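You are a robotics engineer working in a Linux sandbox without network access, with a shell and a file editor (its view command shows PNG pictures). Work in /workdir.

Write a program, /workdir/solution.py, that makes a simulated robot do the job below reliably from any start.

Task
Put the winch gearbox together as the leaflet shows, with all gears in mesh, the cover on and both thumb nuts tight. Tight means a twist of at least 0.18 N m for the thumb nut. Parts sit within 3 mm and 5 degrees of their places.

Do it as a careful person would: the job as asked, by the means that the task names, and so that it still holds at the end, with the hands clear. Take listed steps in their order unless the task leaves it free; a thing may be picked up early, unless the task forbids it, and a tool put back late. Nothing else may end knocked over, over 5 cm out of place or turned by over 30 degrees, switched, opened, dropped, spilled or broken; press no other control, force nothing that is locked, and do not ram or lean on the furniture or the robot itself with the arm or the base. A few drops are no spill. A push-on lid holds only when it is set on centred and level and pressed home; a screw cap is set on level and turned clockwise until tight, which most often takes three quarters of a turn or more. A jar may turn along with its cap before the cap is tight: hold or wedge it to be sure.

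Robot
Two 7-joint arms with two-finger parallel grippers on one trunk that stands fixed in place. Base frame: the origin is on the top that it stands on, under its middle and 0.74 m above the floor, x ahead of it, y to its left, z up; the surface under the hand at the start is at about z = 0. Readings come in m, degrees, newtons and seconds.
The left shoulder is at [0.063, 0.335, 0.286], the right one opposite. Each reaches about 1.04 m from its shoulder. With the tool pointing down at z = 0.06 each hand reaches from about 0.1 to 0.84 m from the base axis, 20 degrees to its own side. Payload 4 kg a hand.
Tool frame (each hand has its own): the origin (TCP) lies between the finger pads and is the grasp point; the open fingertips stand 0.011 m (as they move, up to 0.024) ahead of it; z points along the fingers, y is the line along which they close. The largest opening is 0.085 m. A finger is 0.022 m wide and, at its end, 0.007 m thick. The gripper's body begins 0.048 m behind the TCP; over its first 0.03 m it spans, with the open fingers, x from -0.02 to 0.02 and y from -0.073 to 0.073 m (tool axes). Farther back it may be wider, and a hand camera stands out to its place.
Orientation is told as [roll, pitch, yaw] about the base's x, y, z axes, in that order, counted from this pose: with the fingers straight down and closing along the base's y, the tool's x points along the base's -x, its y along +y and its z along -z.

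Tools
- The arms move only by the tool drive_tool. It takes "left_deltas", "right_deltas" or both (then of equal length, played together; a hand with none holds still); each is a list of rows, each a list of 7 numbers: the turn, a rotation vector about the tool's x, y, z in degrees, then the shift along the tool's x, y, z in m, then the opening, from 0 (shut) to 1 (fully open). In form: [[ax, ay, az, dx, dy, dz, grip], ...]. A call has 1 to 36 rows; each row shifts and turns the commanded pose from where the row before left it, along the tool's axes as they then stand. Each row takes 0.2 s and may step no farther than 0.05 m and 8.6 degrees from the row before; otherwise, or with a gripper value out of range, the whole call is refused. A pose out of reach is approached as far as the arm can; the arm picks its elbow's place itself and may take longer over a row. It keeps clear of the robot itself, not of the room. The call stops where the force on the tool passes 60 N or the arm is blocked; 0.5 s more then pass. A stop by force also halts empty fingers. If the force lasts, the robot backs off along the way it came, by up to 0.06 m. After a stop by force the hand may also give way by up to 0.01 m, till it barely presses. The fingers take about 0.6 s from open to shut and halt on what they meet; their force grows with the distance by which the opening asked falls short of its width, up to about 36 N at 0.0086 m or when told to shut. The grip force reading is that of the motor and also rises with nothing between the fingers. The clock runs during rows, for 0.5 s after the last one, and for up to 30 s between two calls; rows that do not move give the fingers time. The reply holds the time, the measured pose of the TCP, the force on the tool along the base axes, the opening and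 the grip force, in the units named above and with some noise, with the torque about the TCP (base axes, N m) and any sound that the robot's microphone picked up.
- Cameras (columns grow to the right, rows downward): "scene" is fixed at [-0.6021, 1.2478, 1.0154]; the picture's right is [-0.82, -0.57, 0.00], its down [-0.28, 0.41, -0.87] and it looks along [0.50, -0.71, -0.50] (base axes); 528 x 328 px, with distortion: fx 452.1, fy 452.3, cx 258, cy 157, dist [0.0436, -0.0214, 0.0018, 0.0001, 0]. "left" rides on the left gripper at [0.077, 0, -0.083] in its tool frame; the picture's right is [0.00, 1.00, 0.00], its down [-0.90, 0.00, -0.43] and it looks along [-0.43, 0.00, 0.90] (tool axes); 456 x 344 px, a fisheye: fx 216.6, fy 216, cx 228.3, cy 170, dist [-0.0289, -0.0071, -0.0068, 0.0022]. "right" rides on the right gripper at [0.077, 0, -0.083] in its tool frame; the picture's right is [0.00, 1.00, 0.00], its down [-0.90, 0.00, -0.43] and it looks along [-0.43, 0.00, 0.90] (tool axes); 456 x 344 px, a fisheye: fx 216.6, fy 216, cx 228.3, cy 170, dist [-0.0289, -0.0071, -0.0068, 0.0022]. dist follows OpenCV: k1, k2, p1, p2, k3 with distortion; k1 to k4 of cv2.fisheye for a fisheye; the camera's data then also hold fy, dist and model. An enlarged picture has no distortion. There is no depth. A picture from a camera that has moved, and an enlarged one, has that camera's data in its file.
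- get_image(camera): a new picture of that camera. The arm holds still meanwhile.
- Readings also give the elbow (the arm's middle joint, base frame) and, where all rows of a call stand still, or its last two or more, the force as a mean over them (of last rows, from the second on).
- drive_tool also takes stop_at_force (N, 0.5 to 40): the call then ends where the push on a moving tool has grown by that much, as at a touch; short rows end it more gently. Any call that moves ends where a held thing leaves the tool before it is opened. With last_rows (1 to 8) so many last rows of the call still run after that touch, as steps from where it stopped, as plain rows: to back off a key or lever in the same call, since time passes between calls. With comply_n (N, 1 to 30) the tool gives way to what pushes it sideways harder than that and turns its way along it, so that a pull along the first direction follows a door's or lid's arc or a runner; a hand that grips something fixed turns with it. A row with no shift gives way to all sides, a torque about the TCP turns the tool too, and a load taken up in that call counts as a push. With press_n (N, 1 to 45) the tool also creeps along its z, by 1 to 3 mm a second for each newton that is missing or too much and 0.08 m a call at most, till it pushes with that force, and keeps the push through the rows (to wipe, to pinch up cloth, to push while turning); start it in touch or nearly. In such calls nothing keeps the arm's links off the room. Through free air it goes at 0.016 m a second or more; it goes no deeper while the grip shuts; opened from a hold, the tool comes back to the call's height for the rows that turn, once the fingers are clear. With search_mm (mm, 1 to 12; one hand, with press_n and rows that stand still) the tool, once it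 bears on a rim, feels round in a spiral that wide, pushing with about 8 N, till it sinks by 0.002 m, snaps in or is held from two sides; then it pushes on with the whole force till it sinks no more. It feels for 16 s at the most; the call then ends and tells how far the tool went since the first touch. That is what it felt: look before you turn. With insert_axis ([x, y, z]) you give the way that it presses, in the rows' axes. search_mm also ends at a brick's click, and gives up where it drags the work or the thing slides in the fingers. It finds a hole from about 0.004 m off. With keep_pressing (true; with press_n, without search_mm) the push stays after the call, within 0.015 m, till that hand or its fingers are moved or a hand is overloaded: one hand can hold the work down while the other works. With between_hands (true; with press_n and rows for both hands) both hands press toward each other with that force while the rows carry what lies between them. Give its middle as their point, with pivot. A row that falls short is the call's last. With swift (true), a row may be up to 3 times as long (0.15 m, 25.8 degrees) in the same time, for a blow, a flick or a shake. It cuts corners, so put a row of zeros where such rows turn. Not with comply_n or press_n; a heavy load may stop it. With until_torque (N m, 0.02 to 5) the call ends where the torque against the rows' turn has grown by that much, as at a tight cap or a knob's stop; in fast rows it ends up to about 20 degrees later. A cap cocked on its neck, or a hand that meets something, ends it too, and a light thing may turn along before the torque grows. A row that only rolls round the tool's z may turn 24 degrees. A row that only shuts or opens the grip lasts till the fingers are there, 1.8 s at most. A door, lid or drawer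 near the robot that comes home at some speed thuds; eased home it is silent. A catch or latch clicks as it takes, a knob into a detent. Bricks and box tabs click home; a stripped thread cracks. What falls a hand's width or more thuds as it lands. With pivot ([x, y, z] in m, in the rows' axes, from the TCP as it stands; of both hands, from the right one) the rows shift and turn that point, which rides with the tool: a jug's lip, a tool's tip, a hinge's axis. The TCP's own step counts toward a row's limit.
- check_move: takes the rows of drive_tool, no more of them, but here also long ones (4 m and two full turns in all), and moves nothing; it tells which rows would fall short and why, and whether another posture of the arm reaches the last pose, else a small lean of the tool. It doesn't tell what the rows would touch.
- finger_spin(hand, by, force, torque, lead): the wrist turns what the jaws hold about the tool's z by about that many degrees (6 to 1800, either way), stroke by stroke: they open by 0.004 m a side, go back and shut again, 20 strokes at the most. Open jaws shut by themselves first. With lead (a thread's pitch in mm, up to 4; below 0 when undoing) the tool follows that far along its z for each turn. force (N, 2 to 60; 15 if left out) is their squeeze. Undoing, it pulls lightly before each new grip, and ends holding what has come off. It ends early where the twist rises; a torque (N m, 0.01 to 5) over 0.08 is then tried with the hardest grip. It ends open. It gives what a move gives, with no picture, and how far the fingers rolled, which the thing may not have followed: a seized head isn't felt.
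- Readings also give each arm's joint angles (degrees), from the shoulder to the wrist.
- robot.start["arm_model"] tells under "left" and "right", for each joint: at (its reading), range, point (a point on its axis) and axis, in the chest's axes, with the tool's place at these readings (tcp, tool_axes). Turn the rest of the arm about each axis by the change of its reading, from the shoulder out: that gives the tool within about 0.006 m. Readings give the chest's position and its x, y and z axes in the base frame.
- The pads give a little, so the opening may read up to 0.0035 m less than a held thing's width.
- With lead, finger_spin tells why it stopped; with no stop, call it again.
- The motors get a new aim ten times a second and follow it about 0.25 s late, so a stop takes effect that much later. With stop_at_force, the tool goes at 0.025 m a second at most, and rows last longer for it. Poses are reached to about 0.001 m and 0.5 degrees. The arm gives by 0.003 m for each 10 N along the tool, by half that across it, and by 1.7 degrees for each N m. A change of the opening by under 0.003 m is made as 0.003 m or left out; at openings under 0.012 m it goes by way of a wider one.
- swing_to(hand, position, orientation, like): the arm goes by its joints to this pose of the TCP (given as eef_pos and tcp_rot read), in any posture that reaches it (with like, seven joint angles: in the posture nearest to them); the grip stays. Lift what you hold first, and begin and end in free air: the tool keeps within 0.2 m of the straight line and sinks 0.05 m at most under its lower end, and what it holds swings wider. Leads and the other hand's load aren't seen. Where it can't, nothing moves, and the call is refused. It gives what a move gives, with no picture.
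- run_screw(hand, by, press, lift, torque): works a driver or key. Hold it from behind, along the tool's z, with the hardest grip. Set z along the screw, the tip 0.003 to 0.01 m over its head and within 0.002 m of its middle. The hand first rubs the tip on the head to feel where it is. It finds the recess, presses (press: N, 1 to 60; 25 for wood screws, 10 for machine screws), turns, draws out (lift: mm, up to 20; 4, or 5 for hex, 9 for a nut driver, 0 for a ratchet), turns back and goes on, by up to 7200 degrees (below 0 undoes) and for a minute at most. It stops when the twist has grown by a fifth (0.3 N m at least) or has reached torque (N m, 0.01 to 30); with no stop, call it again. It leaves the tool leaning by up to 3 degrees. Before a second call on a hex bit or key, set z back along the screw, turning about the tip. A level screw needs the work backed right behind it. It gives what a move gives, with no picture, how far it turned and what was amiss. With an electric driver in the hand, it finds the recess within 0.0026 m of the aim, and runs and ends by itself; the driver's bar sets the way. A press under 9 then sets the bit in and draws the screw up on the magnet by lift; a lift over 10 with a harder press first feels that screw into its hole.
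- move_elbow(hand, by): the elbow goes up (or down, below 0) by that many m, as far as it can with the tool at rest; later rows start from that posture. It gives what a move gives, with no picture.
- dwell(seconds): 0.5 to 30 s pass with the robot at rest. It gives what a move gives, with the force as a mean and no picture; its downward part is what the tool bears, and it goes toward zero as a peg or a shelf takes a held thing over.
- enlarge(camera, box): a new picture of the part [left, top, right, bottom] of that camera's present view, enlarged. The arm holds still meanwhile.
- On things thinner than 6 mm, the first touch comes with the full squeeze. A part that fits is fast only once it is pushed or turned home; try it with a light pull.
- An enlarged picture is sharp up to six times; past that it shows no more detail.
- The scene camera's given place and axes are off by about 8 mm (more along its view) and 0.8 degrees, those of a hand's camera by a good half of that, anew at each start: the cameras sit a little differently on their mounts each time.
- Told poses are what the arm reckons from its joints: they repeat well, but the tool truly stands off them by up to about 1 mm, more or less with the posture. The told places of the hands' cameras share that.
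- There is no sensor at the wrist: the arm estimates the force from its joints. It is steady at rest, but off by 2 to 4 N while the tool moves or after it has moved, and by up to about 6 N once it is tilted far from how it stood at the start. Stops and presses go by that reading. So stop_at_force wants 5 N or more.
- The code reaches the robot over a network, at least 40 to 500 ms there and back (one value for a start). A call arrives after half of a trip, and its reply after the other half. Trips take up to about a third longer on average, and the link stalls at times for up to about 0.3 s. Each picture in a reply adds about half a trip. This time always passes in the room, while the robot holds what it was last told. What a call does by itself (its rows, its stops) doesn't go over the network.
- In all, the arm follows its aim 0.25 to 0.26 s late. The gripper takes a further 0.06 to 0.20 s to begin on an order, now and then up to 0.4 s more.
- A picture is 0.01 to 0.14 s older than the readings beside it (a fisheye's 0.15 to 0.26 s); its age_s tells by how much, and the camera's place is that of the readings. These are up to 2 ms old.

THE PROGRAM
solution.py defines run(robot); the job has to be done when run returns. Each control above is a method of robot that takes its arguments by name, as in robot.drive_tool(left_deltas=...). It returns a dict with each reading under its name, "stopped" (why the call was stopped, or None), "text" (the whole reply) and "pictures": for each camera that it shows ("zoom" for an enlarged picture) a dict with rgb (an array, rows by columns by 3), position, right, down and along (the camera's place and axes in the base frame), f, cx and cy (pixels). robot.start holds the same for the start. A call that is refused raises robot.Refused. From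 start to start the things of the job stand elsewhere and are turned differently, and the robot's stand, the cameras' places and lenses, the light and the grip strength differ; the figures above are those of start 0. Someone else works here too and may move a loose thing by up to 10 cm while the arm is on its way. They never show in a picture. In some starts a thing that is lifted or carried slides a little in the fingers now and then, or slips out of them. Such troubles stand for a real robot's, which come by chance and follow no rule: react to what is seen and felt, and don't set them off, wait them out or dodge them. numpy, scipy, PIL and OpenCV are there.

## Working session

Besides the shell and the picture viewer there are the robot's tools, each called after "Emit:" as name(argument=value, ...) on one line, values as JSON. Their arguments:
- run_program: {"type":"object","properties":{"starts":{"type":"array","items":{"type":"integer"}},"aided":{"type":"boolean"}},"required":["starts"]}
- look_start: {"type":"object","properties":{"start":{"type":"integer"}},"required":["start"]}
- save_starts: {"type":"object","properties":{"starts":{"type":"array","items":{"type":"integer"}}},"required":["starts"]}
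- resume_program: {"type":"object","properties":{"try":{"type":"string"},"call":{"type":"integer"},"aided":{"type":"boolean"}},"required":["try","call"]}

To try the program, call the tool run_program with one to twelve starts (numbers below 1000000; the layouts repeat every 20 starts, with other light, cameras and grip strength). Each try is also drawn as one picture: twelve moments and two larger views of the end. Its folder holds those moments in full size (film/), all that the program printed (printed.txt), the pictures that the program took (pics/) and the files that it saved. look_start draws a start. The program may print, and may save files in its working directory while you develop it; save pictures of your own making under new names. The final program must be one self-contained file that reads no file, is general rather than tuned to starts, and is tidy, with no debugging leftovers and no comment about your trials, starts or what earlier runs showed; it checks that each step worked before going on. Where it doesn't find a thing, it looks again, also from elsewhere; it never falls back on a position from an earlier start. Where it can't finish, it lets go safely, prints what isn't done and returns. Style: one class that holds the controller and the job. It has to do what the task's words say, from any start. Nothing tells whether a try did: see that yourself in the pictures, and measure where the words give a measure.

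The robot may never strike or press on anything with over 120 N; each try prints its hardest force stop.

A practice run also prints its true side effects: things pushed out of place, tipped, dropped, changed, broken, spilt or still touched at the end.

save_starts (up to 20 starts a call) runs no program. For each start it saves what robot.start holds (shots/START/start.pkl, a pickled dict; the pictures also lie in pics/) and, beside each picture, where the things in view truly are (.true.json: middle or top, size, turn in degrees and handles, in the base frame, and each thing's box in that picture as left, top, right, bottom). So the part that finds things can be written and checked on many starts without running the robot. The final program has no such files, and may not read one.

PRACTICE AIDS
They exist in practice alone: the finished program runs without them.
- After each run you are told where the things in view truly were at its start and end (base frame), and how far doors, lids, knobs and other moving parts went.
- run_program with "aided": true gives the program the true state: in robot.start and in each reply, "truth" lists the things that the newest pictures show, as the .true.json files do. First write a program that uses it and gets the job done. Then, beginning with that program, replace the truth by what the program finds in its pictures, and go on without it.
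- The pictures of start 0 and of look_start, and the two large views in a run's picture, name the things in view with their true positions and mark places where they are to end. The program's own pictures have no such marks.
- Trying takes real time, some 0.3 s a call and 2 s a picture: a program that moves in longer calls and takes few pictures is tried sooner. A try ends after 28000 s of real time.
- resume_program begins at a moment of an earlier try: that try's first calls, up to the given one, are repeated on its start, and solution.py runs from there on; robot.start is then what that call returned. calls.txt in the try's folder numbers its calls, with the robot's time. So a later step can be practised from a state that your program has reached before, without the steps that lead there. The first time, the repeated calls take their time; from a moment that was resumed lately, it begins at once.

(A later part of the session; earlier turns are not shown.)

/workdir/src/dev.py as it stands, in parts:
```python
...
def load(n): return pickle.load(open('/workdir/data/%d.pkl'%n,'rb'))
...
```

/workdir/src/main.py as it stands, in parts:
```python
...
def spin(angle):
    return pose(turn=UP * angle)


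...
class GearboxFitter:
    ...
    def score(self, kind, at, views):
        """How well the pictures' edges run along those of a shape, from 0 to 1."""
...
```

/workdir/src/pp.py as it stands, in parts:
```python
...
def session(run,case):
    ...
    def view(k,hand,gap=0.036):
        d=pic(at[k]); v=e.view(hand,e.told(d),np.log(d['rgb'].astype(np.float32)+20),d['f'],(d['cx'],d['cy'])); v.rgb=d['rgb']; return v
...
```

```bash
cd /workdir && sed -n 901,1350p src/main.py
```

```text
        rim = cv2.dilate(np.uint8(total[..., 3] < 1e-4), disc(5)) > 0
        view.field[rim] = view.tensor[rim] = 0
        return view

    @staticmethod
    def view(hand, told, image, f, centre):
        """A picture, in logarithms of its colours, with the strength and direction of its edges."""
        xx = yy = xy = 0
        for channel in cv2.split(image):
            soft = cv2.GaussianBlur(channel, (0, 0), 0.8)
            gx, gy = cv2.Sobel(soft, cv2.CV_32F, 1, 0), cv2.Sobel(soft, cv2.CV_32F, 0, 1)
            xx, yy, xy = xx + gx * gx, yy + gy * gy, xy + gx * gy
        grain = max(8 * float(np.median((xx + yy)[::3, ::3])), 0.02)
        return Record(hand=hand, told=told, swivel=np.eye(4), f=f, centre=np.array(centre, float), image=image,
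                      grain=grain, tensor=cv2.merge([xx, 2 * xy, yy]), blockers=[], coarse={},
                      field=cv2.merge([xx - yy, 2 * xy]) / (xx + yy + grain)[..., None])

    def camera(self, view):
        return view.told @ self.mount[view.hand] @ view.swivel

    def project(self, view, points):
        seen = local(self.camera(view), points)
        return view.centre + view.f * seen[..., :2] / seen[..., 2:], seen[..., 2]

    @staticmethod
    def rays(view, pixels):
        """The lines of sight of pixels, in the axes of the camera on its mount."""
        flat = (pixels - view.centre) / view.f
        return np.concatenate([flat, np.ones_like(flat[..., :1])], -1) @ view.swivel[:3, :3].T

    def on_plane(self, view, pixel, z):
        camera = view.told @ self.mount[view.hand]
        ray = camera[:3, :3] @ self.rays(view, pixel)
        return camera[:3, 3] + ray * (z - camera[2, 3]) / ray[2]

    # ---------------------------------------------------------------- fitting shapes to pictures

    @staticmethod
    def hidden(points, eye, solids, inset=0.4 * MM):
        """Which points have one of the tubes between them and the eye."""
        x, y, inner, outer, bottom, top = solids.T[:, :, None]
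        dx, dy, dz = (eye - points).T
        a, b = ((z - points[:, 2]) / (dz + 1e-9) for z in (bottom + inset, top - inset))
        first, last = np.maximum(np.minimum(a, b), 0), np.minimum(np.maximum(a, b), 1)
        ox, oy = points[:, 0] - x, points[:, 1] - y
        nearest = np.clip(-(ox * dx + oy * dy) / (dx * dx + dy * dy + 1e-12), first, last)
        least, one, two = ((ox + t * dx) ** 2 + (oy + t * dy) ** 2 for t in (nearest, first, last))
        through = (np.maximum(one, two) < (inner + inset) ** 2) & (inner > 0)
        return ((first < last) & (least < (outer - inset) ** 2) & ~through).any(0)

    def edges(self, kind, at, view, blocked=True):
        """A shape's edges as a view would show them: points, pixels, normals and depths."""
        shape, eye = self.shapes[kind], self.camera(view)[:3, 3]
        seen_from = local(at, eye)
        points, tangents = [shape.points], [shape.tangents]
        for x, y, _, radius, bottom, top in shape.walls:
            dx, dy = seen_from[0] - x, seen_from[1] - y
            if np.hypot(dx, dy) > radius + 0.15 * abs(seen_from[2]):
                angles = np.arctan2(dy, dx) + np.array([[-1], [1]]) * np.arccos(radius / np.hypot(dx, dy))
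                outline = polar(radius, angles, np.arange(bottom + shape.step / 2, top, shape.step)).reshape(-1, 3)
                points.append(outline + [x, y, 0])
                tangents.append(np.broadcast_to(UP, outline.shape))
        points, tangents = np.vstack(points), np.vstack(tangents)
        keep = ~self.hidden(points, seen_from, shape.solids)
        points, placed = points[keep], carry(at, points[keep])
        pixels, depth = self.project(view, placed)
        along = self.project(view, carry(at, points + tangents[keep] * MM))[0] - pixels
        keep = ((depth > 0.02) & (pixels > 3).all(1) & (pixels < np.array(view.field.shape[1::-1]) - 4).all(1)
                & (np.linalg.norm(along, axis=1) * depth / view.f > 0.3 * MM))
        for frame, solids in view.blockers if blocked else ():
            keep &= ~self.hidden(local(frame, placed), local(frame, eye), solids)
        return points[keep], pixels[keep], unit(along[keep])[:, ::-1] * [1, -1], depth[keep]

    def score(self, kind, at, views):
        """How well the pictures' edges run along those of a shape, from 0 to 1."""
        total, count = 0.0, 0.1 * len(self.shapes[kind].points) * len(views)
        seen = 0
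        for view in views:
            _, pixels, normals, _ = self.edges(kind, at, view)
            if len(pixels):
                total += (sample(view.field, pixels[None])[0] * doubled(normals)).sum()
                seen += len(pixels)
        return float(total / max(seen, count))

    def match(self, kind, at, view, reach):
        """For points on a shape's edges, the planes of sight through the nearest edges in a view."""
        points, pixels, normals, depth = self.edges(kind, at, view)
        if len(points) == 0:
            return points, points, depth, depth
        size = np.median(depth) / view.f
        span = max(reach / size, 1.5)
        steps = np.arange(-int(span) - 2, int(span) + 3)
        xx, xy, yy = sample(view.tensor, pixels[:, None] + normals[:, None] * steps[:, None]).transpose(2, 0, 1)
        nx, ny = normals.T[:, :, None]
        across = np.maximum(xx * nx * nx + xy * nx * ny + yy * ny * ny, 0)
        slope = np.sqrt(across)
        clean = np.maximum(2 * across - xx - yy, 0) / (xx + yy + view.grain)
        before, here, after = slope[:, :-2], slope[:, 1:-1], slope[:, 2:]
        weight = clean[:, 1:-1] * (here >= before) * (here > after)
        pick = np.arange(len(points)), (weight * np.sqrt(here) * np.exp(-(steps[1:-1] / span) ** 2)).argmax(1)
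        between = 0.5 * (before - after)[pick] / ((before - 2 * here + after)[pick] - 1e-9)
        found = pixels + normals * (steps[1:-1][pick[1]] + between.clip(-0.5, 0.5))[:, None]
        planes = unit(np.cross(self.rays(view, found), self.rays(view, found + normals[:, ::-1] * [1, -1])))
        return points, planes, weight[pick], np.full(len(points), max(size, 0.2 * MM))

    def adjust(self, at, views, matches, reach, slack, moved, pivot=None):
        """One robust step of a pose toward its matches; a slack of twelve moves the mount too."""
        slack = np.pad(slack, (0, 12 - len(slack)))
        pivot = pose(at[:3, 3]) if pivot is None else pivot
        rows, errors = [], []
        for view, (points, planes, _, _) in zip(views, matches):
            camera = view.told @ self.mount[view.hand]
            seen, about = local(camera, carry(at, points)), local(pivot, carry(at, points))
            normals = planes @ camera[:3, :3].T @ pivot[:3, :3]
            rows.append(np.hstack([normals, np.cross(about, normals), -planes, np.cross(planes, seen)]))
            errors.append((planes * seen).sum(1))
        rows, errors = np.vstack(rows) * slack, np.concatenate(errors)
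        weights, sizes = (np.concatenate([match[k] for match in matches]) for k in (2, 3))
        step = np.zeros(12)
        for _ in range(4):
            misfit = (errors + rows @ step) / np.maximum(0.4 * reach, 0.6 * sizes)
            weighted = rows.T * (0.3 * weights / (1 + misfit ** 2) / sizes ** 2)
            step = -np.linalg.solve(weighted @ rows + np.eye(12), weighted @ errors + moved)
        moved += step
        step *= slack
        self.mount[views[0].hand] = self.mount[views[0].hand] @ pose(step[6:9], step[9:])
        return pivot @ pose(step[:3], step[3:6]) @ np.linalg.inv(pivot) @ at

    def fit(self, kind, at, views, slack, pivot=None):
        moved = np.zeros(12)
        for reach in np.geomspace(1.6 * self.shapes[kind].step, 0.5 * MM, 6):
            matches = [self.match(kind, at, view, reach) for view in views]
            at = self.adjust(at, views, matches, reach, slack, moved, pivot)
        return at

    def search(self, kind, guesses, views, span, keep):
        """The best of some guesses near one place, each slid about by a span (level, upright)."""
        step, middle = self.shapes[kind].step, carry(guesses[0], self.shapes[kind].middle)
        wide, high = (np.arange(-count, count + 1) * step for count in np.round(np.append(span, 0)[:2] / step / [1, 2]))
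        shifts = np.stack(np.meshgrid(wide, wide, 2 * high, indexing='ij'), -1).reshape(len(wide), -1, 3)
        totals, counts = np.zeros((len(guesses), *shifts.shape[:2])), np.ones(len(guesses))
        for view in views:
            centre, depth = self.project(view, middle)
            zoom = min(round(max(depth, 0.05) / view.f / step, 2), 1.0)
            if zoom not in view.coarse:
                small = cv2.resize(view.field, None, fx=zoom, fy=zoom, interpolation=cv2.INTER_AREA)
                view.coarse[zoom] = cv2.GaussianBlur(small, (0, 0), 0.6)
            slides = (self.project(view, middle + shifts)[0] - centre) * zoom
            half = min(int(np.abs(slides).max()) + 1, 50)
            padded = np.pad(view.coarse[zoom], ((half, half + 1), (half, half + 1), (0, 0)))
            windows = np.lib.stride_tricks.sliding_window_view(padded, (2 * half + 1, 2 * half + 1, 2))[:, :, 0]
            for k, at in enumerate(guesses):
                _, pixels, normals, _ = self.edges(kind, at, view, blocked=len(guesses) < 10)
                x, y = ((pixels + 0.5) * zoom).astype(int).T
                patches = windows[y, x].reshape(len(x), (2 * half + 1) ** 2, 2)
                agreement = (patches @ doubled(normals)[:, :, None]).sum(0)
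                totals[k] += sample(agreement.reshape(2 * half + 1, -1), slides + half)
                counts[k] += len(x)
        totals = totals.reshape(len(guesses), -1)
        order = np.argsort(-totals.max(1) / np.sqrt(counts))[:keep]
        return [pose(shifts.reshape(-1, 3)[totals[k].argmax()]) @ guesses[k] for k in order]

    def best(self, kind, guesses, views, span, slack, pivot=None):
        """The pose that fits best, starting from some guesses, with its score."""
        fits = [self.fit(kind, at, views, slack, pivot) for at in self.search(kind, guesses, views, span, 4)]
        return max(((at, self.score(kind, at, views)) for at in fits), key=lambda one: one[1])

    def turned(self, kind, at):
        """A pose in all turns about its axis that look different."""
        shape = self.shapes[kind]
        return [at @ spin(angle / max(shape.teeth, 1)) for angle in around(shape.phases)]

    def recognise(self, kind, views, point, tilts, span, depth=4 * MM):
        """The best pose of a part whose middle is near a point, with its score."""
        shape = self.shapes[kind]
        guesses = [pose(point, polar(angle * DEG, toward)) @ pose(-shape.middle) for angle in tilts
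                   for toward in around(max(1, round(24 * np.sin(angle * DEG))))]
        if shape.teeth:
            guesses = self.search(kind, guesses, views, span, 8 if kind in SMALL else 4)
            guesses, span = [guess for at in guesses for guess in self.turned(kind, at)], 2 * shape.step
        return self.best(kind, guesses, views, span, [4 * MM, 4 * MM, depth] + [10 * DEG] * 3)

    def both_faces(self, kind, at, views):
        """The best poses near a rough one, with either face of the part's rim up."""
        *_, low, high = self.shapes[kind].grips[-1]
        rim = pose((low + high) / 2 * UP)
        leans = [np.eye(4)] + [pose(turn=turn) for turn in polar(9 * DEG, around(6))]
        faces = ([guess for one in leans for guess in self.turned(kind, at @ rim @ one @ face @ np.linalg.inv(rim))]
                 for face in (np.eye(4), FLIP))
        return [self.best(kind, guesses, views, 2.5 * MM, [4 * MM] * 3 + [10 * DEG] * 3) for guesses in faces]

    # ---------------------------------------------------------------- planning

    def distance(self, kind, points):
        """About how far points, in a shape's own frame, lie outside it."""
        shape = self.shapes[kind]
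        gaps = (np.abs(points * [1, 1, 0]) + points * UP - shape.slab).max(1) if shape.slab is not None else np.inf
        for x, y, inner, outer, bottom, top in shape.solids:
            radius = np.hypot(points[:, 0] - x, points[:, 1] - y)
            bore = inner - radius if inner > 0.01 else -1
            gaps = np.minimum(gaps, np.maximum(np.maximum(radius - outer, bore),
                                               np.maximum(points[:, 2] - top, bottom - points[:, 2])))
        return gaps

    def lowest(self, kind, at):
        return carry(at, self.shapes[kind].points)[:, 2].min()

    def cells(self, points):
        return (points[:, 1::-1] - self.grid[0, 0, 1::-1]) / (3 * MM)

    def clutter_gap(self, points):
        """How far points keep from the other things on the bench, taken as the taller the broader."""
        room = sample(self.room, self.cells(points).clip(0, np.array(self.room.shape[::-1]) - 1)[None])[0]
        height = np.clip(0.065 + 3 * (-room - 0.03), 0.065, 0.28)
        return np.maximum(room, points[:, 2] - height).min()

    @staticmethod
    def hull(gap):
        """Points on the outside of the gripper and its camera, in the tool's frame."""
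        pads = [(x, side * (gap / 2 + out), z) for x in np.linspace(-0.011, 0.011, 5) for side in (-1, 1)
                for z, thick in ((TIP, 0.007), (0.016, 0.0075), (0.008, 0.0085), (-0.004, 0.013), (-0.015, 0.02))
                for out in (-0.005, 0, thick)]
        links = product((-0.014, 0, 0.014), (-gap / 2 - 0.03, gap / 2 + 0.03), [-0.03])
        body = product((-0.02, 0.02), np.linspace(-0.073, 0.073, 11), (-0.048, -0.078))
        camera = product(np.linspace(0.045, 0.105, 6), np.linspace(-0.025, 0.025, 5), (-0.068, -0.11))
        wrist = product((-0.085, 0.085), (-0.045, 0.045), (-0.15, -0.2))
        return np.array([*pads, *links, *body, *camera, *wrist])

    def arm(self, hand, tools):
        """The way from the shoulder to the wrist."""
        return tools[..., :3, 3] - WRIST * tools[..., :3, 2] - self.shoulder[hand]

    def bearing(self, hand, tools):
        x, y, _ = self.arm(hand, tools).T
        return np.arctan2(y, x)

    def wind(self, hand, tools):
        """How far the wrist is turned from having its camera point away from the shoulder."""
        return wrap(heading(tools @ FLIP) - self.bearing(hand, tools))

    def strain(self, hand, tools):
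        """How awkward poses are for an arm; infinite where they are plainly out of reach."""
        arm, wind, leaning = self.arm(hand, tools), np.abs(self.wind(hand, tools)), tilt(tools @ FLIP)
        reach, mast, other = (np.linalg.norm(way, axis=-1) for way in (
            arm, (arm + self.shoulder[hand])[..., :2], self.arm(OTHER[hand], tools)[..., :2]))
        squeeze = np.minimum(mast - 0.15, other - 0.2)
        cost = ((wind / (110 * DEG)) ** 2 + (leaning / (35 * DEG)) ** 2 + np.maximum(0.28 - reach, 0) / 0.03
                + np.maximum(reach - 0.5, 0) / 0.2 + np.maximum(0.04 - squeeze, 0) / 0.04)
        within = (reach > 0.255) & (reach < 0.71) & (squeeze > 0) & (wind < 165 * DEG) & (leaning < 59 * DEG)
        return np.where(within, cost, np.inf)

    def costs(self, hand, options):
        """What options cost an arm; those that are much like a grasp that has failed cost more."""
        tools = np.reshape([option.tool for option in options], (-1, 4, 4))
        alike = sum(np.abs((tools - tool) * [1, 1, 1, 15]).max((1, 2)) < 0.35 for tool in self.failed)
        return self.strain(hand, tools) + 5 * alike + [option.cost for option in options]

    def crowding(self, tool, gap, part):
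        """A cost for how near the gripper comes to things; the part to be taken may be close."""
        points = carry(tool, self.hull(gap))
        things = [('case', self.case), ('board', self.board)]
        things += [(other.kind, other.at) for other in self.loose
                   if other is not part and other.score > 0.33 and np.linalg.norm((other.at - tool)[:3, 3]) < 0.25]
        gaps = np.array([self.distance(kind, local(at, points)).min() for kind, at in things])
        own = self.distance(part.kind, local(part.at, points)).min() if part else 1
        firm = np.append(gaps, [points[:, 2].min(), own])
        loose = np.append(gaps, max(self.clutter_gap(points), -0.01))
        return 20 * np.maximum(1.5 - firm / MM, 0).sum() + 3 * (np.maximum(1 - loose / 0.008, 0) ** 2).sum()

    def choose(self, hand, options, part=None):
        """The cheapest option that keeps clear of things and that the arm can reach."""
        queue = [(cost, k, False) for k, cost in enumerate(self.costs(hand, options))]
        heapq.heapify(queue)
        refused = []
        while queue and queue[0][0] < 60 and len(refused) < 20:
            cost, k, weighed = heapq.heappop(queue)
            tool = options[k].tool
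            if not weighed:
                heapq.heappush(queue, (cost + self.crowding(tool, options[k].gap, part), k, True))
            elif not any(np.abs(tool - other).max() < 0.1 for other in refused):
                if self.reachable(hand, tool):
                    return options[k]
                refused.append(tool)
        return None

    def grasps(self, part):
        """Ways to take a part; one that is not along its axis costs setting it down again."""
        shape, options, azimuths = self.shapes[part.kind], [], around(36)
        turns = part.at @ np.array([spin(azimuth) for azimuth in azimuths])
        ears = 3 * np.cos(azimuths) ** 2 * (part.kind == 'cover')
        for grip, angle in product(shape.grips, np.arange(-17, 19) * 10 * DEG):
            offset, width, low, high = grip
            turn = pose((0, offset, (low + high) / 2), (0, angle, 0)) @ FLIP
            possible = tilt(turns @ turn @ FLIP) < 51 * DEG
            square = width == shape.grips[0][1] and abs(angle) < 11 * DEG
            cost = abs(angle) / (10 * DEG) if square else 4 + 2 * (angle / (60 * DEG)) ** 2 + (angle > 35 * DEG)
            contact = np.outer(np.linspace(-0.5, 0.5, 9) * (high - low), turn[2, :3])
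            shifts = product(np.array([0] if square else [0, -4, 4, -8, 8]) * MM,
                             (high - low) / 2 - np.array([2.5, 4, 0.5]) * MM)
            for k, (aside, depth) in enumerate(shifts if possible.any() else ()):
                x, _, z = (contact - [aside, 0, depth]).T
                slight = max(0.65 - ((np.abs(x) < 9.5 * MM) & (z < -0.5 * MM)).mean(), 0)
                tools = turns[possible] @ turn @ pose((aside, 0, depth - TIP))
                options += [Record(cost=cost + 0.1 * k + 4 * slight + extra, grip=grip, gap=width + 0.015, tool=tool)
                            for tool, extra in zip(tools, ears[possible])]
        return options

    def effort(self, hand, part, seat):
        """Roughly how hard it is for this arm to take a part and bring it to its seat."""
        over = pointing_down(carry(self.case, seat.place) + 0.04 * UP, 0)
        take = self.costs(hand, self.grasps(part)).min(initial=20)
        return take + min(self.strain(hand, over), 3) - 2 * SIDE[hand] * part.at[1, 3]

    def standings(self, gap, taken):
        """Ways to set the held part down clear of things: so that it drops upright, or else flat on its side."""
        hand, kind = self.hold.hand, self.hold.kind
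        spots = carry(self.board, [(x, y, BOARD + 0.01) for x in np.arange(-0.12, 0.121, 0.02)
                                   for y in np.arange(-0.36, 0.361, 0.02)])
        radius = self.shapes[kind].radius
        free = np.minimum(-self.distance('board', local(self.board, spots - UP)) + 0.01,
                          sample(self.room, self.cells(spots)[None])[0])
        for thing, at in [('case', self.case)] + [(part.kind, part.at) for part in self.loose]:
            free = np.minimum(free, self.distance(thing, local(at, spots)))
        for spot in taken:
            free = np.minimum(free, np.linalg.norm(spots - spot, axis=1) - 0.05)
        reach = np.linalg.norm(spots[:, :2] - self.shoulder[hand][:2], axis=1)
        costs = (np.maximum(radius + 0.04 - free, 0) / 0.01 + np.maximum(np.abs(reach - 0.42) - 0.12, 0) / 0.02
                 + np.linalg.norm(spots[:, :2] - self.tool(hand)[:2, 3], axis=1) / 0.2)
        options, hull = [], self.hull(gap)
        for k, azimuth, limit in product([k for k in np.argsort(costs)[:16] if free[k] > radius + 0.005],
                                         around(12), np.array([58, 51, 44, 37, 33, 29]) * DEG):
            tool = spin(azimuth) @ np.linalg.inv(self.hold.at)
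            rest = max(tilt(tool @ FLIP) - limit, 0)
            rest = max(rest, 90 * DEG) if rest > 60 * DEG else rest
            tool = pose(turn=-unit(lean(tool @ FLIP)) * rest) @ tool
            at = tool @ self.hold.at
            bottom = self.lowest(kind, at)
            drop = max(bottom + 2 * MM - carry(tool, hull)[:, 2].min(), 0)
            middle = carry(at, self.shapes[kind].middle)
            place = [*(spots[k] - middle)[:2], BOARD + drop - bottom]
            cost = costs[k] + rest / (8 * DEG) + max(rest - 90 * DEG, 0) / (3 * DEG) + drop / (2 * MM)
            options.append(Record(cost=cost, gap=gap, drop=drop, tool=pose(place) @ tool))
        return options

    # ---------------------------------------------------------------- moving

    def tool(self, hand):
        roll, pitch, yaw = np.radians(self.now[hand + '_tcp_rot'])
        return (pose(self.now[hand + '_eef_pos'], yaw * UP) @ pose(turn=(0, pitch, 0))
                @ pose(turn=(roll, 0, 0)) @ spin(np.pi) @ FLIP)

    def drive(self, hand, rows, **guard):
        """Play rows with the present opening; whether they ran to their end."""
        for first in range(0, len(rows), 36):
            deltas = [[*map(float, row), float(self.grip[hand])] for row in rows[first:first + 36]]
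            self.now = self.robot.drive_tool(**{hand + '_deltas': deltas}, **guard)
            if self.now['stopped']:
                return False
        return True

    def between(self, hand, start, goal, stride, turn):
        """Poses on a straight way, with the wrist turning the way that does not wind it up."""
        swing = (self.wind(hand, goal) - self.wind(hand, start)
                 + wrap(self.bearing(hand, goal) - self.bearing(hand, start)))
        shift, leaning = goal[:3, 3] - start[:3, 3], lean(goal @ FLIP) - lean(start @ FLIP)
        count = int(max(np.linalg.norm(shift) / stride, (abs(swing) + np.linalg.norm(leaning)) / turn)) + 1
        first = start @ FLIP
        return [pointing_down(first[:3, 3] + t * shift, heading(first) + t * swing, lean(first) + t * leaning)
                for t in np.arange(1, count + 1) / count]

    def rows(self, hand, stations, stride, turn=8 * DEG, rest=1):
        rows, last = [], self.tool(hand)
        for station in stations:
            for tool in self.between(hand, last, station, stride, turn):
                step, last = np.linalg.inv(last) @ tool, tool
                rows.append([*cv2.Rodrigues(step[:3, :3])[0].ravel() / DEG, *step[:3, 3]])
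            rows += [[0] * 6] * rest
        return rows

    def move(self, hand, *stations, stride=0.035, **guard):
        return self.drive(hand, self.rows(hand, stations, stride) + [[0] * 6], **guard)

    def clear_aloft(self, hand, tool):
        return (np.linalg.norm(self.arm(hand, tool)) > 0.255
                and self.clutter_gap(carry(tool, self.hull(self.grip[hand] * OPENING))) > 0.02)

    def route(self, hand, goal):
        """Stations up, across and down to a goal, no higher than the things and the arm call for."""
        for height in np.arange(CARRY, 0.36, 0.04):
            up, over = (pose(max(height - tool[2, 3], 0) * UP) @ tool for tool in (self.tool(hand), goal))
            if all(self.clear_aloft(hand, tool) for tool in self.between(hand, up, over, 0.04, 25 * DEG)[:-1]):
                break
        return [station for station, end in ((up, self.tool(hand)), (over, goal)) if station[2, 3] > end[2, 3]] + [goal]

    def reachable(self, hand, goal):
        """Whether the arm can get to a pose, and straight up from there."""
        lifted = pose(max(CARRY - goal[2, 3], 0) * UP) @ goal
        rows = self.rows(hand, self.route(hand, goal @ pose(-0.045 * UP)) + [goal, lifted], 0.08, 30 * DEG, 0)
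        reply = self.robot.check_move(**{hand + '_deltas': [[*map(float, row), 1.0] for row in rows[:36]]})
        return not any('fall short' in key for key in reply)

    def travel(self, hand, goal):
        """Go to a pose in free air; whether the tool got there."""
        for _ in range(2):
            if not self.move(hand, *self.route(hand, goal)) and self.hold:
                return False
            if np.abs(self.tool(hand) - goal)[:3].max(0) @ [0.05, 0.05, 0.05, 1] < 0.006:
                return True
        return False

    def rise(self, hand, back=0.0):
        """Go up to the carrying height, first drawing the fingers back by so much."""
        clear = self.tool(hand) @ pose(-back * UP)
        self.move(hand, clear, pose(max(CARRY - clear[2, 3], 0) * UP) @ clear, stride=0.012)

    def fingers(self, hand, gap):
        self.grip[hand] = min(gap / OPENING, 1.0)
        self.drive(hand, [[0] * 6])

    def let_go(self, hand, gap):
        self.fingers(hand, gap)
        self.hold = None
        self.rise(hand, 0.022)

    def unwind(self, hand):
        """Lift the tool a little and turn the wrist's last joint to the middle of its range."""
        model = self.robot.start['arm_model'][hand]
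        turn = -self.now[hand + '_joint angles'][6] * np.sign(np.dot(model['axis'][6], model['tool_axes'][2]))
        self.drive(hand, [[0, 0, 0, 0, 0, -0.025]] * 2 + [[0, 0, turn / 10, 0, 0, 0]] * 10 + [[0] * 6])

    def park(self, hand):
        """Bring an arm to its side of the bench, and there into its plain posture."""
        rest = pointing_down((0.33, SIDE[hand] * 0.53, 0.33), 0)
        if np.linalg.norm(self.tool(hand)[:3, 3] - rest[:3, 3]) > 0.02:
            self.travel(hand, rest)
        if np.abs(np.subtract(self.now[hand + '_joint angles'], POSTURE)).max() > 35:
            with suppress(self.robot.Refused):
                self.now = self.robot.swing_to(hand=hand, position=rest[:3, 3].tolist(),
                                               orientation=[0, 0, 180], like=POSTURE)

    def use(self, hand):
        """Clear the bench for one arm, and untwist that arm if it has wound itself up."""
        self.park(OTHER[hand])
        if not self.hold and abs(self.now[hand + '_joint angles'][2]) > 80:
            self.park(hand)


def run(robot):
    GearboxFitter(robot).work()
```

```bash
cd /workdir/src && cat pp.py && echo ------- && cat p5.py && nproc
```

```text
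# offline work on the pictures of a run of the plain program
import os; os.environ['OPENBLAS_NUM_THREADS']='1'
import sys, json, glob, pickle
exec(compile(open('/workdir/src/main.py').read(),'main','exec'))
from all import seq
def pic(p):
    d=json.load(open(p[:-4]+'.json')); d['rgb']=cv2.imread(p)[...,::-1].copy(); return d
def session(run,case):
    r='/workdir/runs/'+run; start=pickle.load(open(glob.glob('/workdir/shots/*/start.pkl')[0],'rb'))
    e=GearboxFitter(Record(start=start)); P,n,G=seq(r); at=dict(zip(n,P))
    cal=n[16:24]; fix=e.fixing['left']
    def view(k,hand,gap=0.036):
        d=pic(at[k]); v=e.view(hand,e.told(d),np.log(d['rgb'].astype(np.float32)+20),d['f'],(d['cx'],d['cy'])); v.rgb=d['rgb']; return v
    e.use=e.look_over=lambda *a:None
    for hand,ks in (('left',cal[:4]),('right',cal[4:])):
        it=iter(ks); e.look=lambda *a:view(next(it),hand); e.case=pose((*case,BOARD),UP*-90*DEG) @ spin(np.pi/2*int(os.environ.get('Q',1)))
        ok=e.calibrate(hand); print(hand,ok,np.round(e.mount[hand][:3,3]*1e3,1),np.round(e.case[:3,3],4),heading(e.case)/DEG)
    return e,view,n
def dress(e):
    case=e.shapes['case']
    for seat in e.seats[:6]:
        shape=e.shapes[seat.kind]; seat.at=pose(seat.place,UP*np.pi/2*(seat.kind=='cover'))
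        if seat.kind=='cover':
            case.points=np.vstack([case.points,carry(seat.at,shape.points)]); case.tangents=np.vstack([case.tangents,shape.tangents@seat.at[:3,:3].T])
        s=shape.solids.copy(); s[:,:2]=carry(seat.at,s[:,:3]*[1,1,0])[:,:2]; s[:,4:]+=seat.place[2]; case.solids=np.vstack([case.solids,s])
def overlay(e,v,items,text=''):
    im=v.rgb[...,::-1].copy()
    for kind,at in items:
        for u in e.edges(kind,at,v)[1]:
            x,y=np.round(u).astype(int); im[y:y+2,x:x+2]=(255,0,255)
    im=cv2.resize(im,(380,380),interpolation=cv2.INTER_AREA); cv2.putText(im,text,(3,14),0,0.45,(0,255,255)); return im
def inspect(e,view,hand,ks,seat):
    shape,views,out=e.shapes['nut'],[],[]
    for a,b in ks:
        v=view(a,hand); v.blockers.append((e.case@pose(seat.place),shape.solids))
        at,s=e.best('case',[e.case@spin(x*DEG) for x in (-3,0,3)],[v],0.01,LEVEL); e.case=at if s>0.42 else e.case
        views.append(view(b,hand)); views[-1].blockers.append((e.case,e.shapes['case'].solids))
        at,score=e.best('nut',[e.case@pose(seat.place)],views,(2*MM,8*MM),[2*MM]*3+[2*DEG]*2+[5*DEG])
        rel=np.linalg.inv(e.case)@at; t='%d case %.2f off %s tilt %.1f s %.2f'%(b,s,np.round((rel[:3,3]-seat.place)*1e3,1),tilt(rel)/DEG,score); print(t)
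        out.append(overlay(e,views[-1],[('nut',at)],t[3:]))
    return out
-------
from pp import *
os.environ['Q']='1'
e,view,n=session('028_start219',(0.342,-0.15)); dress(e); e.board=pose((0.312,-0.15,0),UP*heading(e.case))
O=[]
pairs=[(356,358,(0.154,-0.298)),(390,392,(0.154,-0.298))]
P,n,G=seq('/workdir/runs/028_start219'); at=dict(zip(n,P))
def aims(k):
    d=pic(at[k]); c=e.told(d); h,w=d['rgb'].shape[:2]; r=c[:3,:3]@[(w/2-d['cx'])/d['f'],(h/2-d['cy'])/d['f'],1]; return c[:3,3]+r*(0.008-c[2,3])/r[2]
S=[n[g[0]] for g in G if len(g)==1 and n[g[0]]>400 and np.linalg.norm(aims(n[g[0]])[:2]-[0.125,-0.347])<0.025]
print(S)
pairs+=[(a,b,(0.125,-0.347)) for a,b in zip(S,S[1:]) if b-a<=4]
for a,b,xy in pairs:
    for hand in SIDE:
        V=[view(a,hand),view(b,hand)]; mid=np.array([*xy,0.0075]); R=[]
        for tilts in (TILTS[:7],TILTS[7:]):
            f=e.recognise('nut',V,mid,tilts,(0.018,0.018)); R+=[f]+e.both_faces('nut',f[0],V)
        p,s=max(R,key=lambda r:r[1]); print(a,b,hand,np.round(carry(p,e.shapes['nut'].middle),4),'tilt %.0f s %.2f low %.1f'%(tilt(p)/DEG,s,e.lowest('nut',p)/MM),[round(e.score('nut',p,[v]),2) for v in V],'grain',[round(v.grain,3) for v in V],flush=True)
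        if hand=='right': O+=[cv2.resize(overlay(e,v,[],'%d'%k),(250,250)) for v,k in zip(V,(a,b))]
while len(O)%6: O.append(O[0]*0)
cv2.imwrite('/workdir/tmp/o.png',np.vstack([np.hstack(O[k:k+6]) for k in range(0,min(len(O),24),6)]))
2
```

```bash
cd /workdir/src && ls ../runs/028_start219 | head -20; cat ../runs/028_start219/printed.txt; ls ../runs/028_start219/pics | head -5; cat all.py | head -40
```

```text
calls.txt
film
film.png
pics
printed.txt
solution.py
Stopped: no thumb nut 2 was found. Not done: thumb nut 2.
000_left.json
000_left.png
000_right.json
000_right.png
000_scene.json
# contact sheet of a run's close pictures (overview tiles left out, marked by a red square)
import sys, glob, cv2, numpy as np
def seq(r):
    P=sorted(glob.glob(r+'/pics/*_zoom.png'),key=lambda p:int(p.split('/')[-1].split('_')[0])); n=[int(p.split('/')[-1].split('_')[0]) for p in P]
    G=[[0]]
    for k in range(1,len(P)):
        G[-1].append(k) if n[k]==n[k-1]+1 else G.append([k])
    return P,n,G
if __name__=='__main__':
    r=sys.argv[1]; lo,hi=map(int,sys.argv[2:4]); s=int(sys.argv[4]) if len(sys.argv)>4 else 110; W=1540//s
    P,n,G=seq(r); T=[]
    for g in G:
        if not lo<=n[g[0]]<=hi: continue
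        if len(g)>=8: o=np.zeros((s,s,3),np.uint8); o[...,2]=120; cv2.putText(o,'survey %d'%n[g[0]],(3,14),0,0.4,(0,255,255),1); T.append(o); continue
        for k in g:
            i=cv2.imread(P[k]); f=s/max(i.shape[:2]); i=cv2.resize(i,None,fx=f,fy=f,interpolation=cv2.INTER_AREA); o=np.zeros((s,s,3),np.uint8); o[:i.shape[0],:i.shape[1]]=i[:s,:s]
            cv2.putText(o,str(n[k]),(3,12),0,0.4,(0,255,255),1); T.append(o)
    while len(T)%W: T.append(T[0]*0)
    cv2.imwrite(sys.argv[5] if len(sys.argv)>5 else '/workdir/tmp/sheet.png',np.vstack([np.hstack(T[k:k+W]) for k in range(0,len(T),W)]))
```

```bash
cd /workdir && ls shots | head -50; ls shots/0 shots/0/pics 2>/dev/null; python3 - <<'E'
import json,glob
for s in range(20):
    for p in glob.glob(f'/workdir/shots/{s}/pics/*scene*.true.json'):
        d=json.load(open(p))
        L=d if isinstance(d,list) else d.get('things',d)
        for t in L:
            if 'case' in str(t.get('name','')): print(s,{k:v for k,v in t.items() if k!='box'})
E
```

```text
0
1
10
11
12
13
14
15
16
17
18
19
2
3
4
5
6
7
8
9
shots/0:
pics
start.pkl

shots/0/pics:
000_left.json
000_left.png
000_left.true.json
000_right.json
000_right.png
000_right.true.json
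000_scene.json
000_scene.png
000_scene.true.json
0 {'name': 'winch gear case', 'centre': [0.342, -0.05, 0.051], 'size': [0.2, 0.16, 0.077], 'yaw': -90.0, 'tilt': 0, 'foot_top_z': [0.012, 0.089]}
1 {'name': 'winch gear case', 'centre': [0.342, -0.1, 0.051], 'size': [0.2, 0.16, 0.077], 'yaw': -90.0, 'tilt': 0, 'foot_top_z': [0.012, 0.089]}
2 {'name': 'winch gear case', 'centre': [0.342, -0.05, 0.051], 'size': [0.2, 0.16, 0.077], 'yaw': -90.0, 'tilt': 0, 'foot_top_z': [0.012, 0.089]}
3 {'name': 'winch gear case', 'centre': [0.342, -0.05, 0.051], 'size': [0.2, 0.16, 0.077], 'yaw': -90.0, 'tilt': 0, 'foot_top_z': [0.012, 0.089]}
4 {'name': 'winch gear case', 'centre': [0.342, -0.15, 0.051], 'size': [0.2, 0.16, 0.077], 'yaw': -90.0, 'tilt': 0, 'foot_top_z': [0.012, 0.089]}
5 {'name': 'winch gear case', 'centre': [0.342, -0.05, 0.051], 'size': [0.2, 0.16, 0.077], 'yaw': -90.0, 'tilt': 0, 'foot_top_z': [0.012, 0.089]}
6 {'name': 'winch gear case', 'centre': [0.342, 0.0, 0.051], 'size': [0.2, 0.16, 0.077], 'yaw': -90.0, 'tilt': 0, 'foot_top_z': [0.012, 0.089]}
7 {'name': 'winch gear case', 'centre': [0.342, -0.1, 0.051], 'size': [0.2, 0.16, 0.077], 'yaw': -90.0, 'tilt': 0, 'foot_top_z': [0.012, 0.089]}
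8 {'name': 'winch gear case', 'centre': [0.342, -0.05, 0.051], 'size': [0.2, 0.16, 0.077], 'yaw': -90.0, 'tilt': 0, 'foot_top_z': [0.012, 0.089]}
9 {'name': 'winch gear case', 'centre': [0.342, -0.15, 0.051], 'size': [0.2, 0.16, 0.077], 'yaw': -90.0, 'tilt': 0, 'foot_top_z': [0.012, 0.089]}
10 {'name': 'winch gear case', 'centre': [0.342, -0.15, 0.051], 'size': [0.2, 0.16, 0.077], 'yaw': -90.0, 'tilt': 0, 'foot_top_z': [0.012, 0.089]}
11 {'name': 'winch gear case', 'centre': [0.292, 0.0, 0.051], 'size': [0.2, 0.16, 0.077], 'yaw': -90.0, 'tilt': 0, 'foot_top_z': [0.012, 0.089]}
12 {'name': 'winch gear case', 'centre': [0.342, -0.15, 0.051], 'size': [0.2, 0.16, 0.077], 'yaw': -90.0, 'tilt': 0, 'foot_top_z': [0.012, 0.089]}
13 {'name': 'winch gear case', 'centre': [0.342, -0.15, 0.051], 'size': [0.2, 0.16, 0.077], 'yaw': -90.0, 'tilt': 0, 'foot_top_z': [0.012, 0.089]}
14 {'name': 'winch gear case', 'centre': [0.342, -0.15, 0.051], 'size': [0.2, 0.16, 0.077], 'yaw': -90.0, 'tilt': 0, 'foot_top_z': [0.012, 0.089]}
15 {'name': 'winch gear case', 'centre': [0.342, -0.15, 0.051], 'size': [0.2, 0.16, 0.077], 'yaw': -90.0, 'tilt': 0, 'foot_top_z': [0.012, 0.089]}
16 {'name': 'winch gear case', 'centre': [0.292, -0.15, 0.051], 'size': [0.2, 0.16, 0.077], 'yaw': -90.0, 'tilt': 0, 'foot_top_z': [0.012, 0.089]}
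17 {'name': 'winch gear case', 'centre': [0.342, -0.05, 0.051], 'size': [0.2, 0.16, 0.077], 'yaw': -90.0, 'tilt': 0, 'foot_top_z': [0.012, 0.089]}
18 {'name': 'winch gear case', 'centre': [0.292, -0.2, 0.051], 'size': [0.2, 0.16, 0.077], 'yaw': -90.0, 'tilt': 0, 'foot_top_z': [0.012, 0.089]}
19 {'name': 'winch gear case', 'centre': [0.342, -0.15, 0.051], 'size': [0.2, 0.16, 0.077], 'yaw': -90.0, 'tilt': 0, 'foot_top_z': [0.012, 0.089]}
```

```bash
cd /workdir/src && cat > p6.py <<'E'
from pp import *
import io, contextlib
XY={}
for s in range(20):
    d=json.load(open(f'/workdir/shots/{s}/pics/000_scene.true.json')); L=d if isinstance(d,list) else d.get('things',d)
    XY[s]=[t['centre'][:2] for t in L if t['name']=='winch gear case'][0]
runs=sorted(os.path.basename(p) for p in glob.glob('/workdir/runs/02[78]_*'))[int(sys.argv[1])::2]
for run in runs:
    s=int(run.split('start')[1]); out=[]
    for Q in '13':
        os.environ['Q']=Q
        buf=io.StringIO()
        with contextlib.redirect_stdout(buf): e,view,n=session(run,XY[s%20])
        L=buf.getvalue().split('\n')[:2]
        out.append(' '.join('%s %6.1f'%(l.split()[1],float(l.split()[-1])) for l in L))
    V=[view(k,'right') for k in n[20:24]]
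    print(run,out,'%.3f %.3f'%(e.score('case',e.case,V),e.score('case',e.case@spin(np.pi),V)),flush=True)
E
(timeout 550 python3 p6.py 0 > ../tmp/p6a.txt 2>&1 &) ; time timeout 550 python3 p6.py 1 > ../tmp/p6b.txt 2>&1; sleep 5; cat ../tmp/p6a.txt ../tmp/p6b.txt
```

```text
027_start200 ['True   -0.3 True   -0.2', 'True   -0.3 True   -0.2'] 0.706 0.638
027_start202 ['True   -0.1 True   -0.1', 'True   -0.1 True   -0.1'] 0.829 0.762
027_start204 ['True   -0.2 True   -0.2', 'True   -0.2 True   -0.2'] 0.710 0.651
027_start206 ['True   -0.5 True   -0.1', 'True   -0.5 True   -0.1'] 0.777 0.707
027_start208 ['True   -0.3 True   -0.1', 'True   -0.3 True   -0.1'] 0.784 0.720
027_start210 ['True   -0.3 True   -0.2', 'True   -0.3 True   -0.2'] 0.689 0.627
028_start212 ['True   -0.2 True    0.0', 'True   -0.2 True    0.0'] 0.787 0.722
028_start214 ['True   -0.2 True    0.1', 'True   -0.2 True    0.1'] 0.760 0.703
028_start216 ['True   -0.5 True   -0.2', 'True   -0.5 True   -0.2'] 0.808 0.743
028_start218 ['True   -0.4 True    0.1', 'True   -0.4 True    0.1'] 0.751 0.689
028_start223 ['True   -0.3 True   -0.1', 'True   -0.3 True   -0.1'] 0.781 0.716
028_start231 ['True   -0.4 True   -0.0', 'True   -0.4 True   -0.0'] 0.788 0.716
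027_start201 ['True   -0.5 True    0.0', 'True   -0.5 True    0.0'] 0.792 0.724
027_start203 ['True   -0.5 True   -0.1', 'True   -0.5 True   -0.1'] 0.785 0.720
027_start205 ['True   -0.3 True   -0.3', 'True   -0.3 True   -0.3'] 0.752 0.687
027_start207 ['True   -0.3 True   -0.3', 'True   -0.3 True   -0.3'] 0.713 0.650
027_start209 ['True   -0.6 True   -0.2', 'True   -0.6 True   -0.2'] 0.716 0.658
027_start211 ['True   -0.3 True   -0.2', 'True   -0.3 True   -0.2'] 0.788 0.721
028_start213 ['True   -0.0 True    0.0', 'True   -0.0 True    0.0'] 0.763 0.701
028_start215 ['True    0.1 True   -0.1', 'True    0.1 True   -0.1'] 0.724 0.659
028_start217 ['True   -0.4 True   -0.1', 'True   -0.4 True   -0.1'] 0.753 0.689
028_start219 ['True   -0.1 True    0.2', 'True   -0.1 True    0.2'] 0.779 0.712
028_start226 ['True   -0.3 True   -0.0', 'True   -0.3 True   -0.0'] 0.811 0.744
028_start238 ['True   -0.6 True   -0.2', 'True   -0.6 True   -0.2'] 0.791 0.732
real	0m37.268s
user	0m35.766s
sys	0m0.961s
```

```bash
cd /workdir/src && time timeout 560 python3 p5.py
```

```text
left True [-4.2  2.1  5.2] [ 0.3428 -0.1492  0.012 ] -0.08268839079490586
right True [ 1.2 -4.4 11. ] [ 0.3432 -0.1512  0.012 ] 0.17556637768898586
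[423, 427, 461, 464, 594, 597, 622, 624, 655, 657, 771, 773, 805, 807, 910, 912, 971, 973, 1005, 1007, 1126, 1128, 1240, 1242, 1364, 1366]
356 358 left [ 0.156  -0.2961  0.0238] tilt 4 s 0.40 low 15.9 [0.63, 0.18] grain [0.051, 0.04]
356 358 right [ 0.1543 -0.299   0.0073] tilt 5 s 0.60 low -0.7 [0.64, 0.56] grain [0.051, 0.04]
390 392 left [ 0.157  -0.297   0.0262] tilt 7 s 0.48 low 18.1 [0.71, 0.22] grain [0.037, 0.037]
390 392 right [ 0.1543 -0.2989  0.007 ] tilt 4 s 0.62 low -0.9 [0.75, 0.48] grain [0.037, 0.037]
423 427 left [ 0.1259 -0.348   0.0103] tilt 179 s 0.60 low 2.6 [0.58, 0.61] grain [0.027, 0.03]
423 427 right [ 0.1209 -0.3499 -0.0019] tilt 159 s 0.48 low -13.6 [0.37, 0.58] grain [0.027, 0.03]
461 464 left [ 0.1257 -0.3467  0.0027] tilt 1 s 0.62 low -4.8 [0.6, 0.64] grain [0.029, 0.033]
461 464 right [ 0.1206 -0.349  -0.01  ] tilt 154 s 0.48 low -22.5 [0.34, 0.62] grain [0.029, 0.033]
594 597 left [ 0.1252 -0.3466  0.0058] tilt 2 s 0.60 low -1.8 [0.61, 0.59] grain [0.029, 0.03]
594 597 right [ 0.1197 -0.3465 -0.0129] tilt 180 s 0.49 low -20.5 [0.4, 0.56] grain [0.029, 0.03]
622 624 left [ 0.127  -0.3453  0.0255] tilt 155 s 0.48 low 13.2 [0.51, 0.44] grain [0.049, 0.048]
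622 624 right [ 0.1256 -0.3481  0.0032] tilt 4 s 0.56 low -4.7 [0.51, 0.61] grain [0.049, 0.048]
655 657 left [ 0.1268 -0.3454  0.0264] tilt 156 s 0.46 low 14.2 [0.51, 0.41] grain [0.048, 0.054]
655 657 right [ 0.1252 -0.3481  0.0067] tilt 178 s 0.50 low -1.4 [0.44, 0.55] grain [0.048, 0.054]
771 773 left [ 0.1279 -0.345   0.0273] tilt 155 s 0.48 low 15.1 [0.57, 0.39] grain [0.047, 0.05]
771 773 right [ 0.1254 -0.3481  0.0026] tilt 1 s 0.59 low -5.0 [0.56, 0.61] grain [0.047, 0.05]
805 807 left [ 0.1271 -0.3456  0.0273] tilt 154 s 0.46 low 14.8 [0.52, 0.41] grain [0.043, 0.055]
805 807 right [ 0.1266 -0.3482  0.0037] tilt 2 s 0.50 low -3.9 [0.62, 0.39] grain [0.043, 0.055]
910 912 left [ 0.1275 -0.3454  0.024 ] tilt 156 s 0.45 low 11.9 [0.52, 0.39] grain [0.045, 0.049]
910 912 right [ 0.1255 -0.3482  0.0023] tilt 4 s 0.56 low -5.6 [0.51, 0.61] grain [0.045, 0.049]
971 973 left [ 0.1271 -0.3454  0.0256] tilt 154 s 0.46 low 13.1 [0.5, 0.41] grain [0.043, 0.049]
971 973 right [ 0.1256 -0.348   0.0034] tilt 5 s 0.52 low -4.5 [0.45, 0.59] grain [0.043, 0.049]
1005 1007 left [ 0.1277 -0.3451  0.0282] tilt 155 s 0.46 low 15.9 [0.53, 0.39] grain [0.049, 0.053]
1005 1007 right [ 0.1254 -0.348   0.0068] tilt 177 s 0.51 low -1.3 [0.47, 0.55] grain [0.049, 0.053]
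1126 1128 left [ 0.1272 -0.3456  0.0239] tilt 156 s 0.43 low 11.8 [0.48, 0.39] grain [0.044, 0.051]
1126 1128 right [ 0.1255 -0.3481  0.0068] tilt 178 s 0.53 low -1.2 [0.49, 0.56] grain [0.044, 0.051]
1240 1242 left [ 0.1271 -0.3453  0.0248] tilt 154 s 0.47 low 12.3 [0.51, 0.43] grain [0.044, 0.047]
1240 1242 right [ 0.1255 -0.3479  0.0066] tilt 177 s 0.52 low -1.6 [0.48, 0.57] grain [0.044, 0.047]
1364 1366 left [ 0.1283 -0.3451  0.029 ] tilt 156 s 0.46 low 16.9 [0.55, 0.38] grain [0.05, 0.051]
1364 1366 right [ 0.1262 -0.348   0.003 ] tilt 2 s 0.52 low -4.6 [0.6, 0.44] grain [0.05, 0.051]
real	0m45.436s
user	0m44.820s
sys	0m0.508s
```

View /workdir/tmp/o.png

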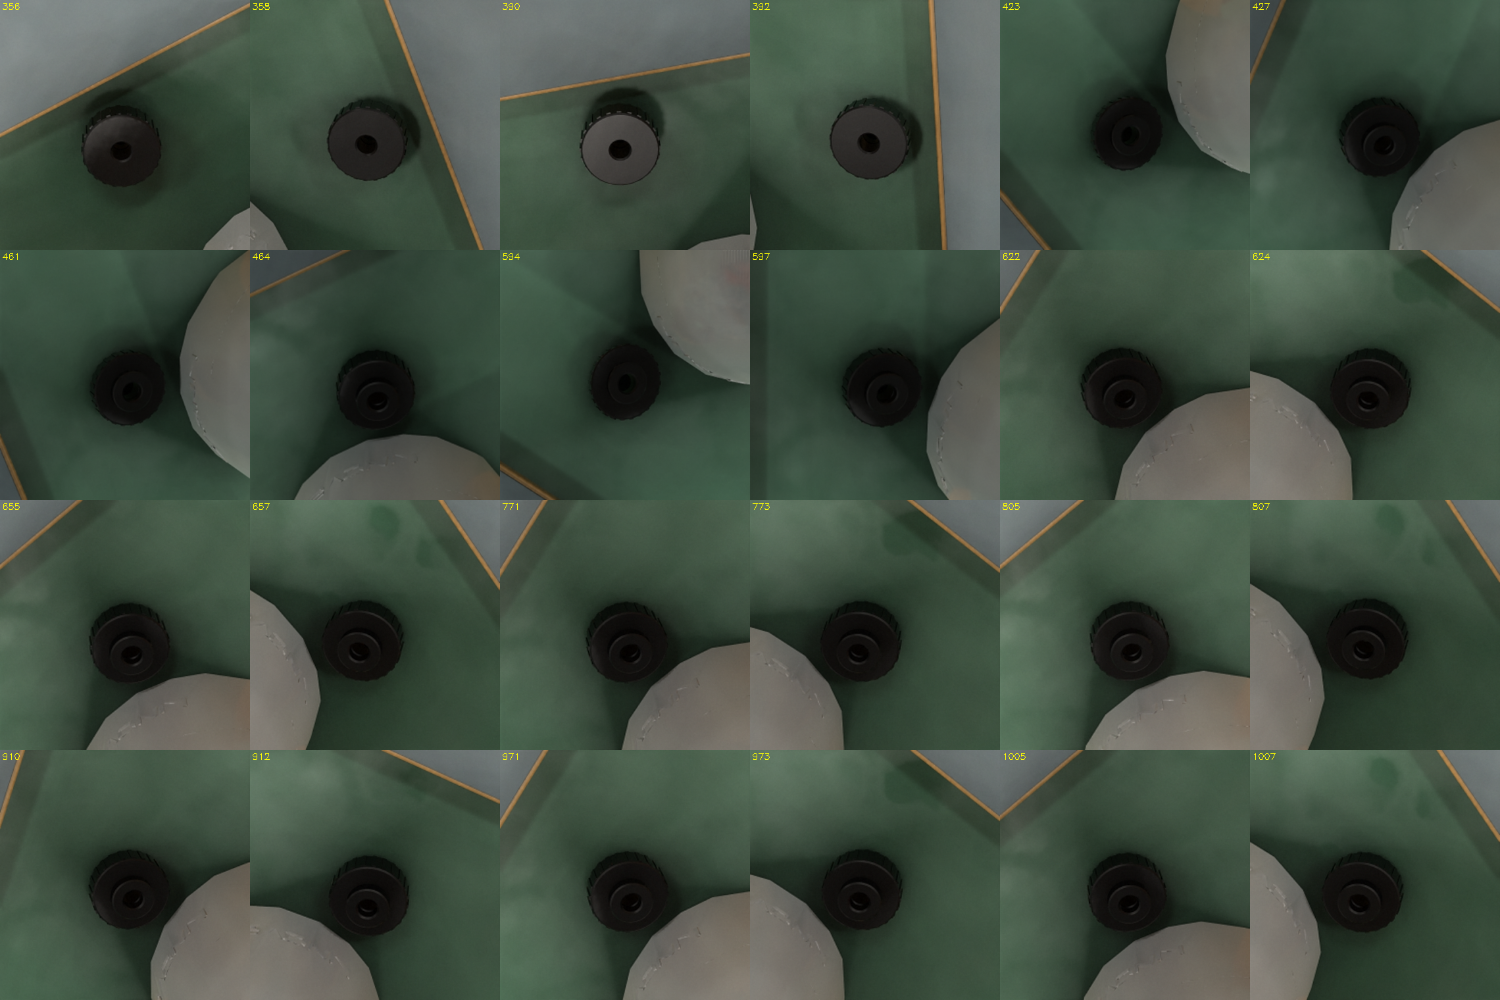

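```bash
cd /workdir/runs && sed -n 350,362p 028_start219/calls.txt | cut -c1-220; cat 028_start219/pics/356_zoom.json; for r in 02[4-8]_*; do echo $r $(ls $r/pics | grep -c zoom.png) $(wc -l < $r/solution.py) $(md5sum < $r/solution.py | cut -c1-6); done | column -c 200
```

```text
350 605.9 s drive_tool
351 606.0 s enlarge
352 609.6 s drive_tool
353 611.4 s drive_tool
354 614.6 s drive_tool
355 618.1 s drive_tool
356 620.9 s drive_tool
357 621.1 s enlarge
358 621.3 s enlarge
359 621.5 s enlarge
360 621.8 s enlarge
361 622.0 s enlarge
362 622.2 s enlarge
{"position": [0.27, -0.3473, 0.3136], "right": [-0.4816, -0.8763, 0.0042], "down": [-0.7884, 0.4354, 0.4346], "along": [-0.3827, 0.2061, -0.9006], "f": 1634.9, "cx": 163.6, "cy": 341.0, "age_s": 0.21}bash: column: command not found
ls: cannot access '024_start81/pics': No such file or directory
```

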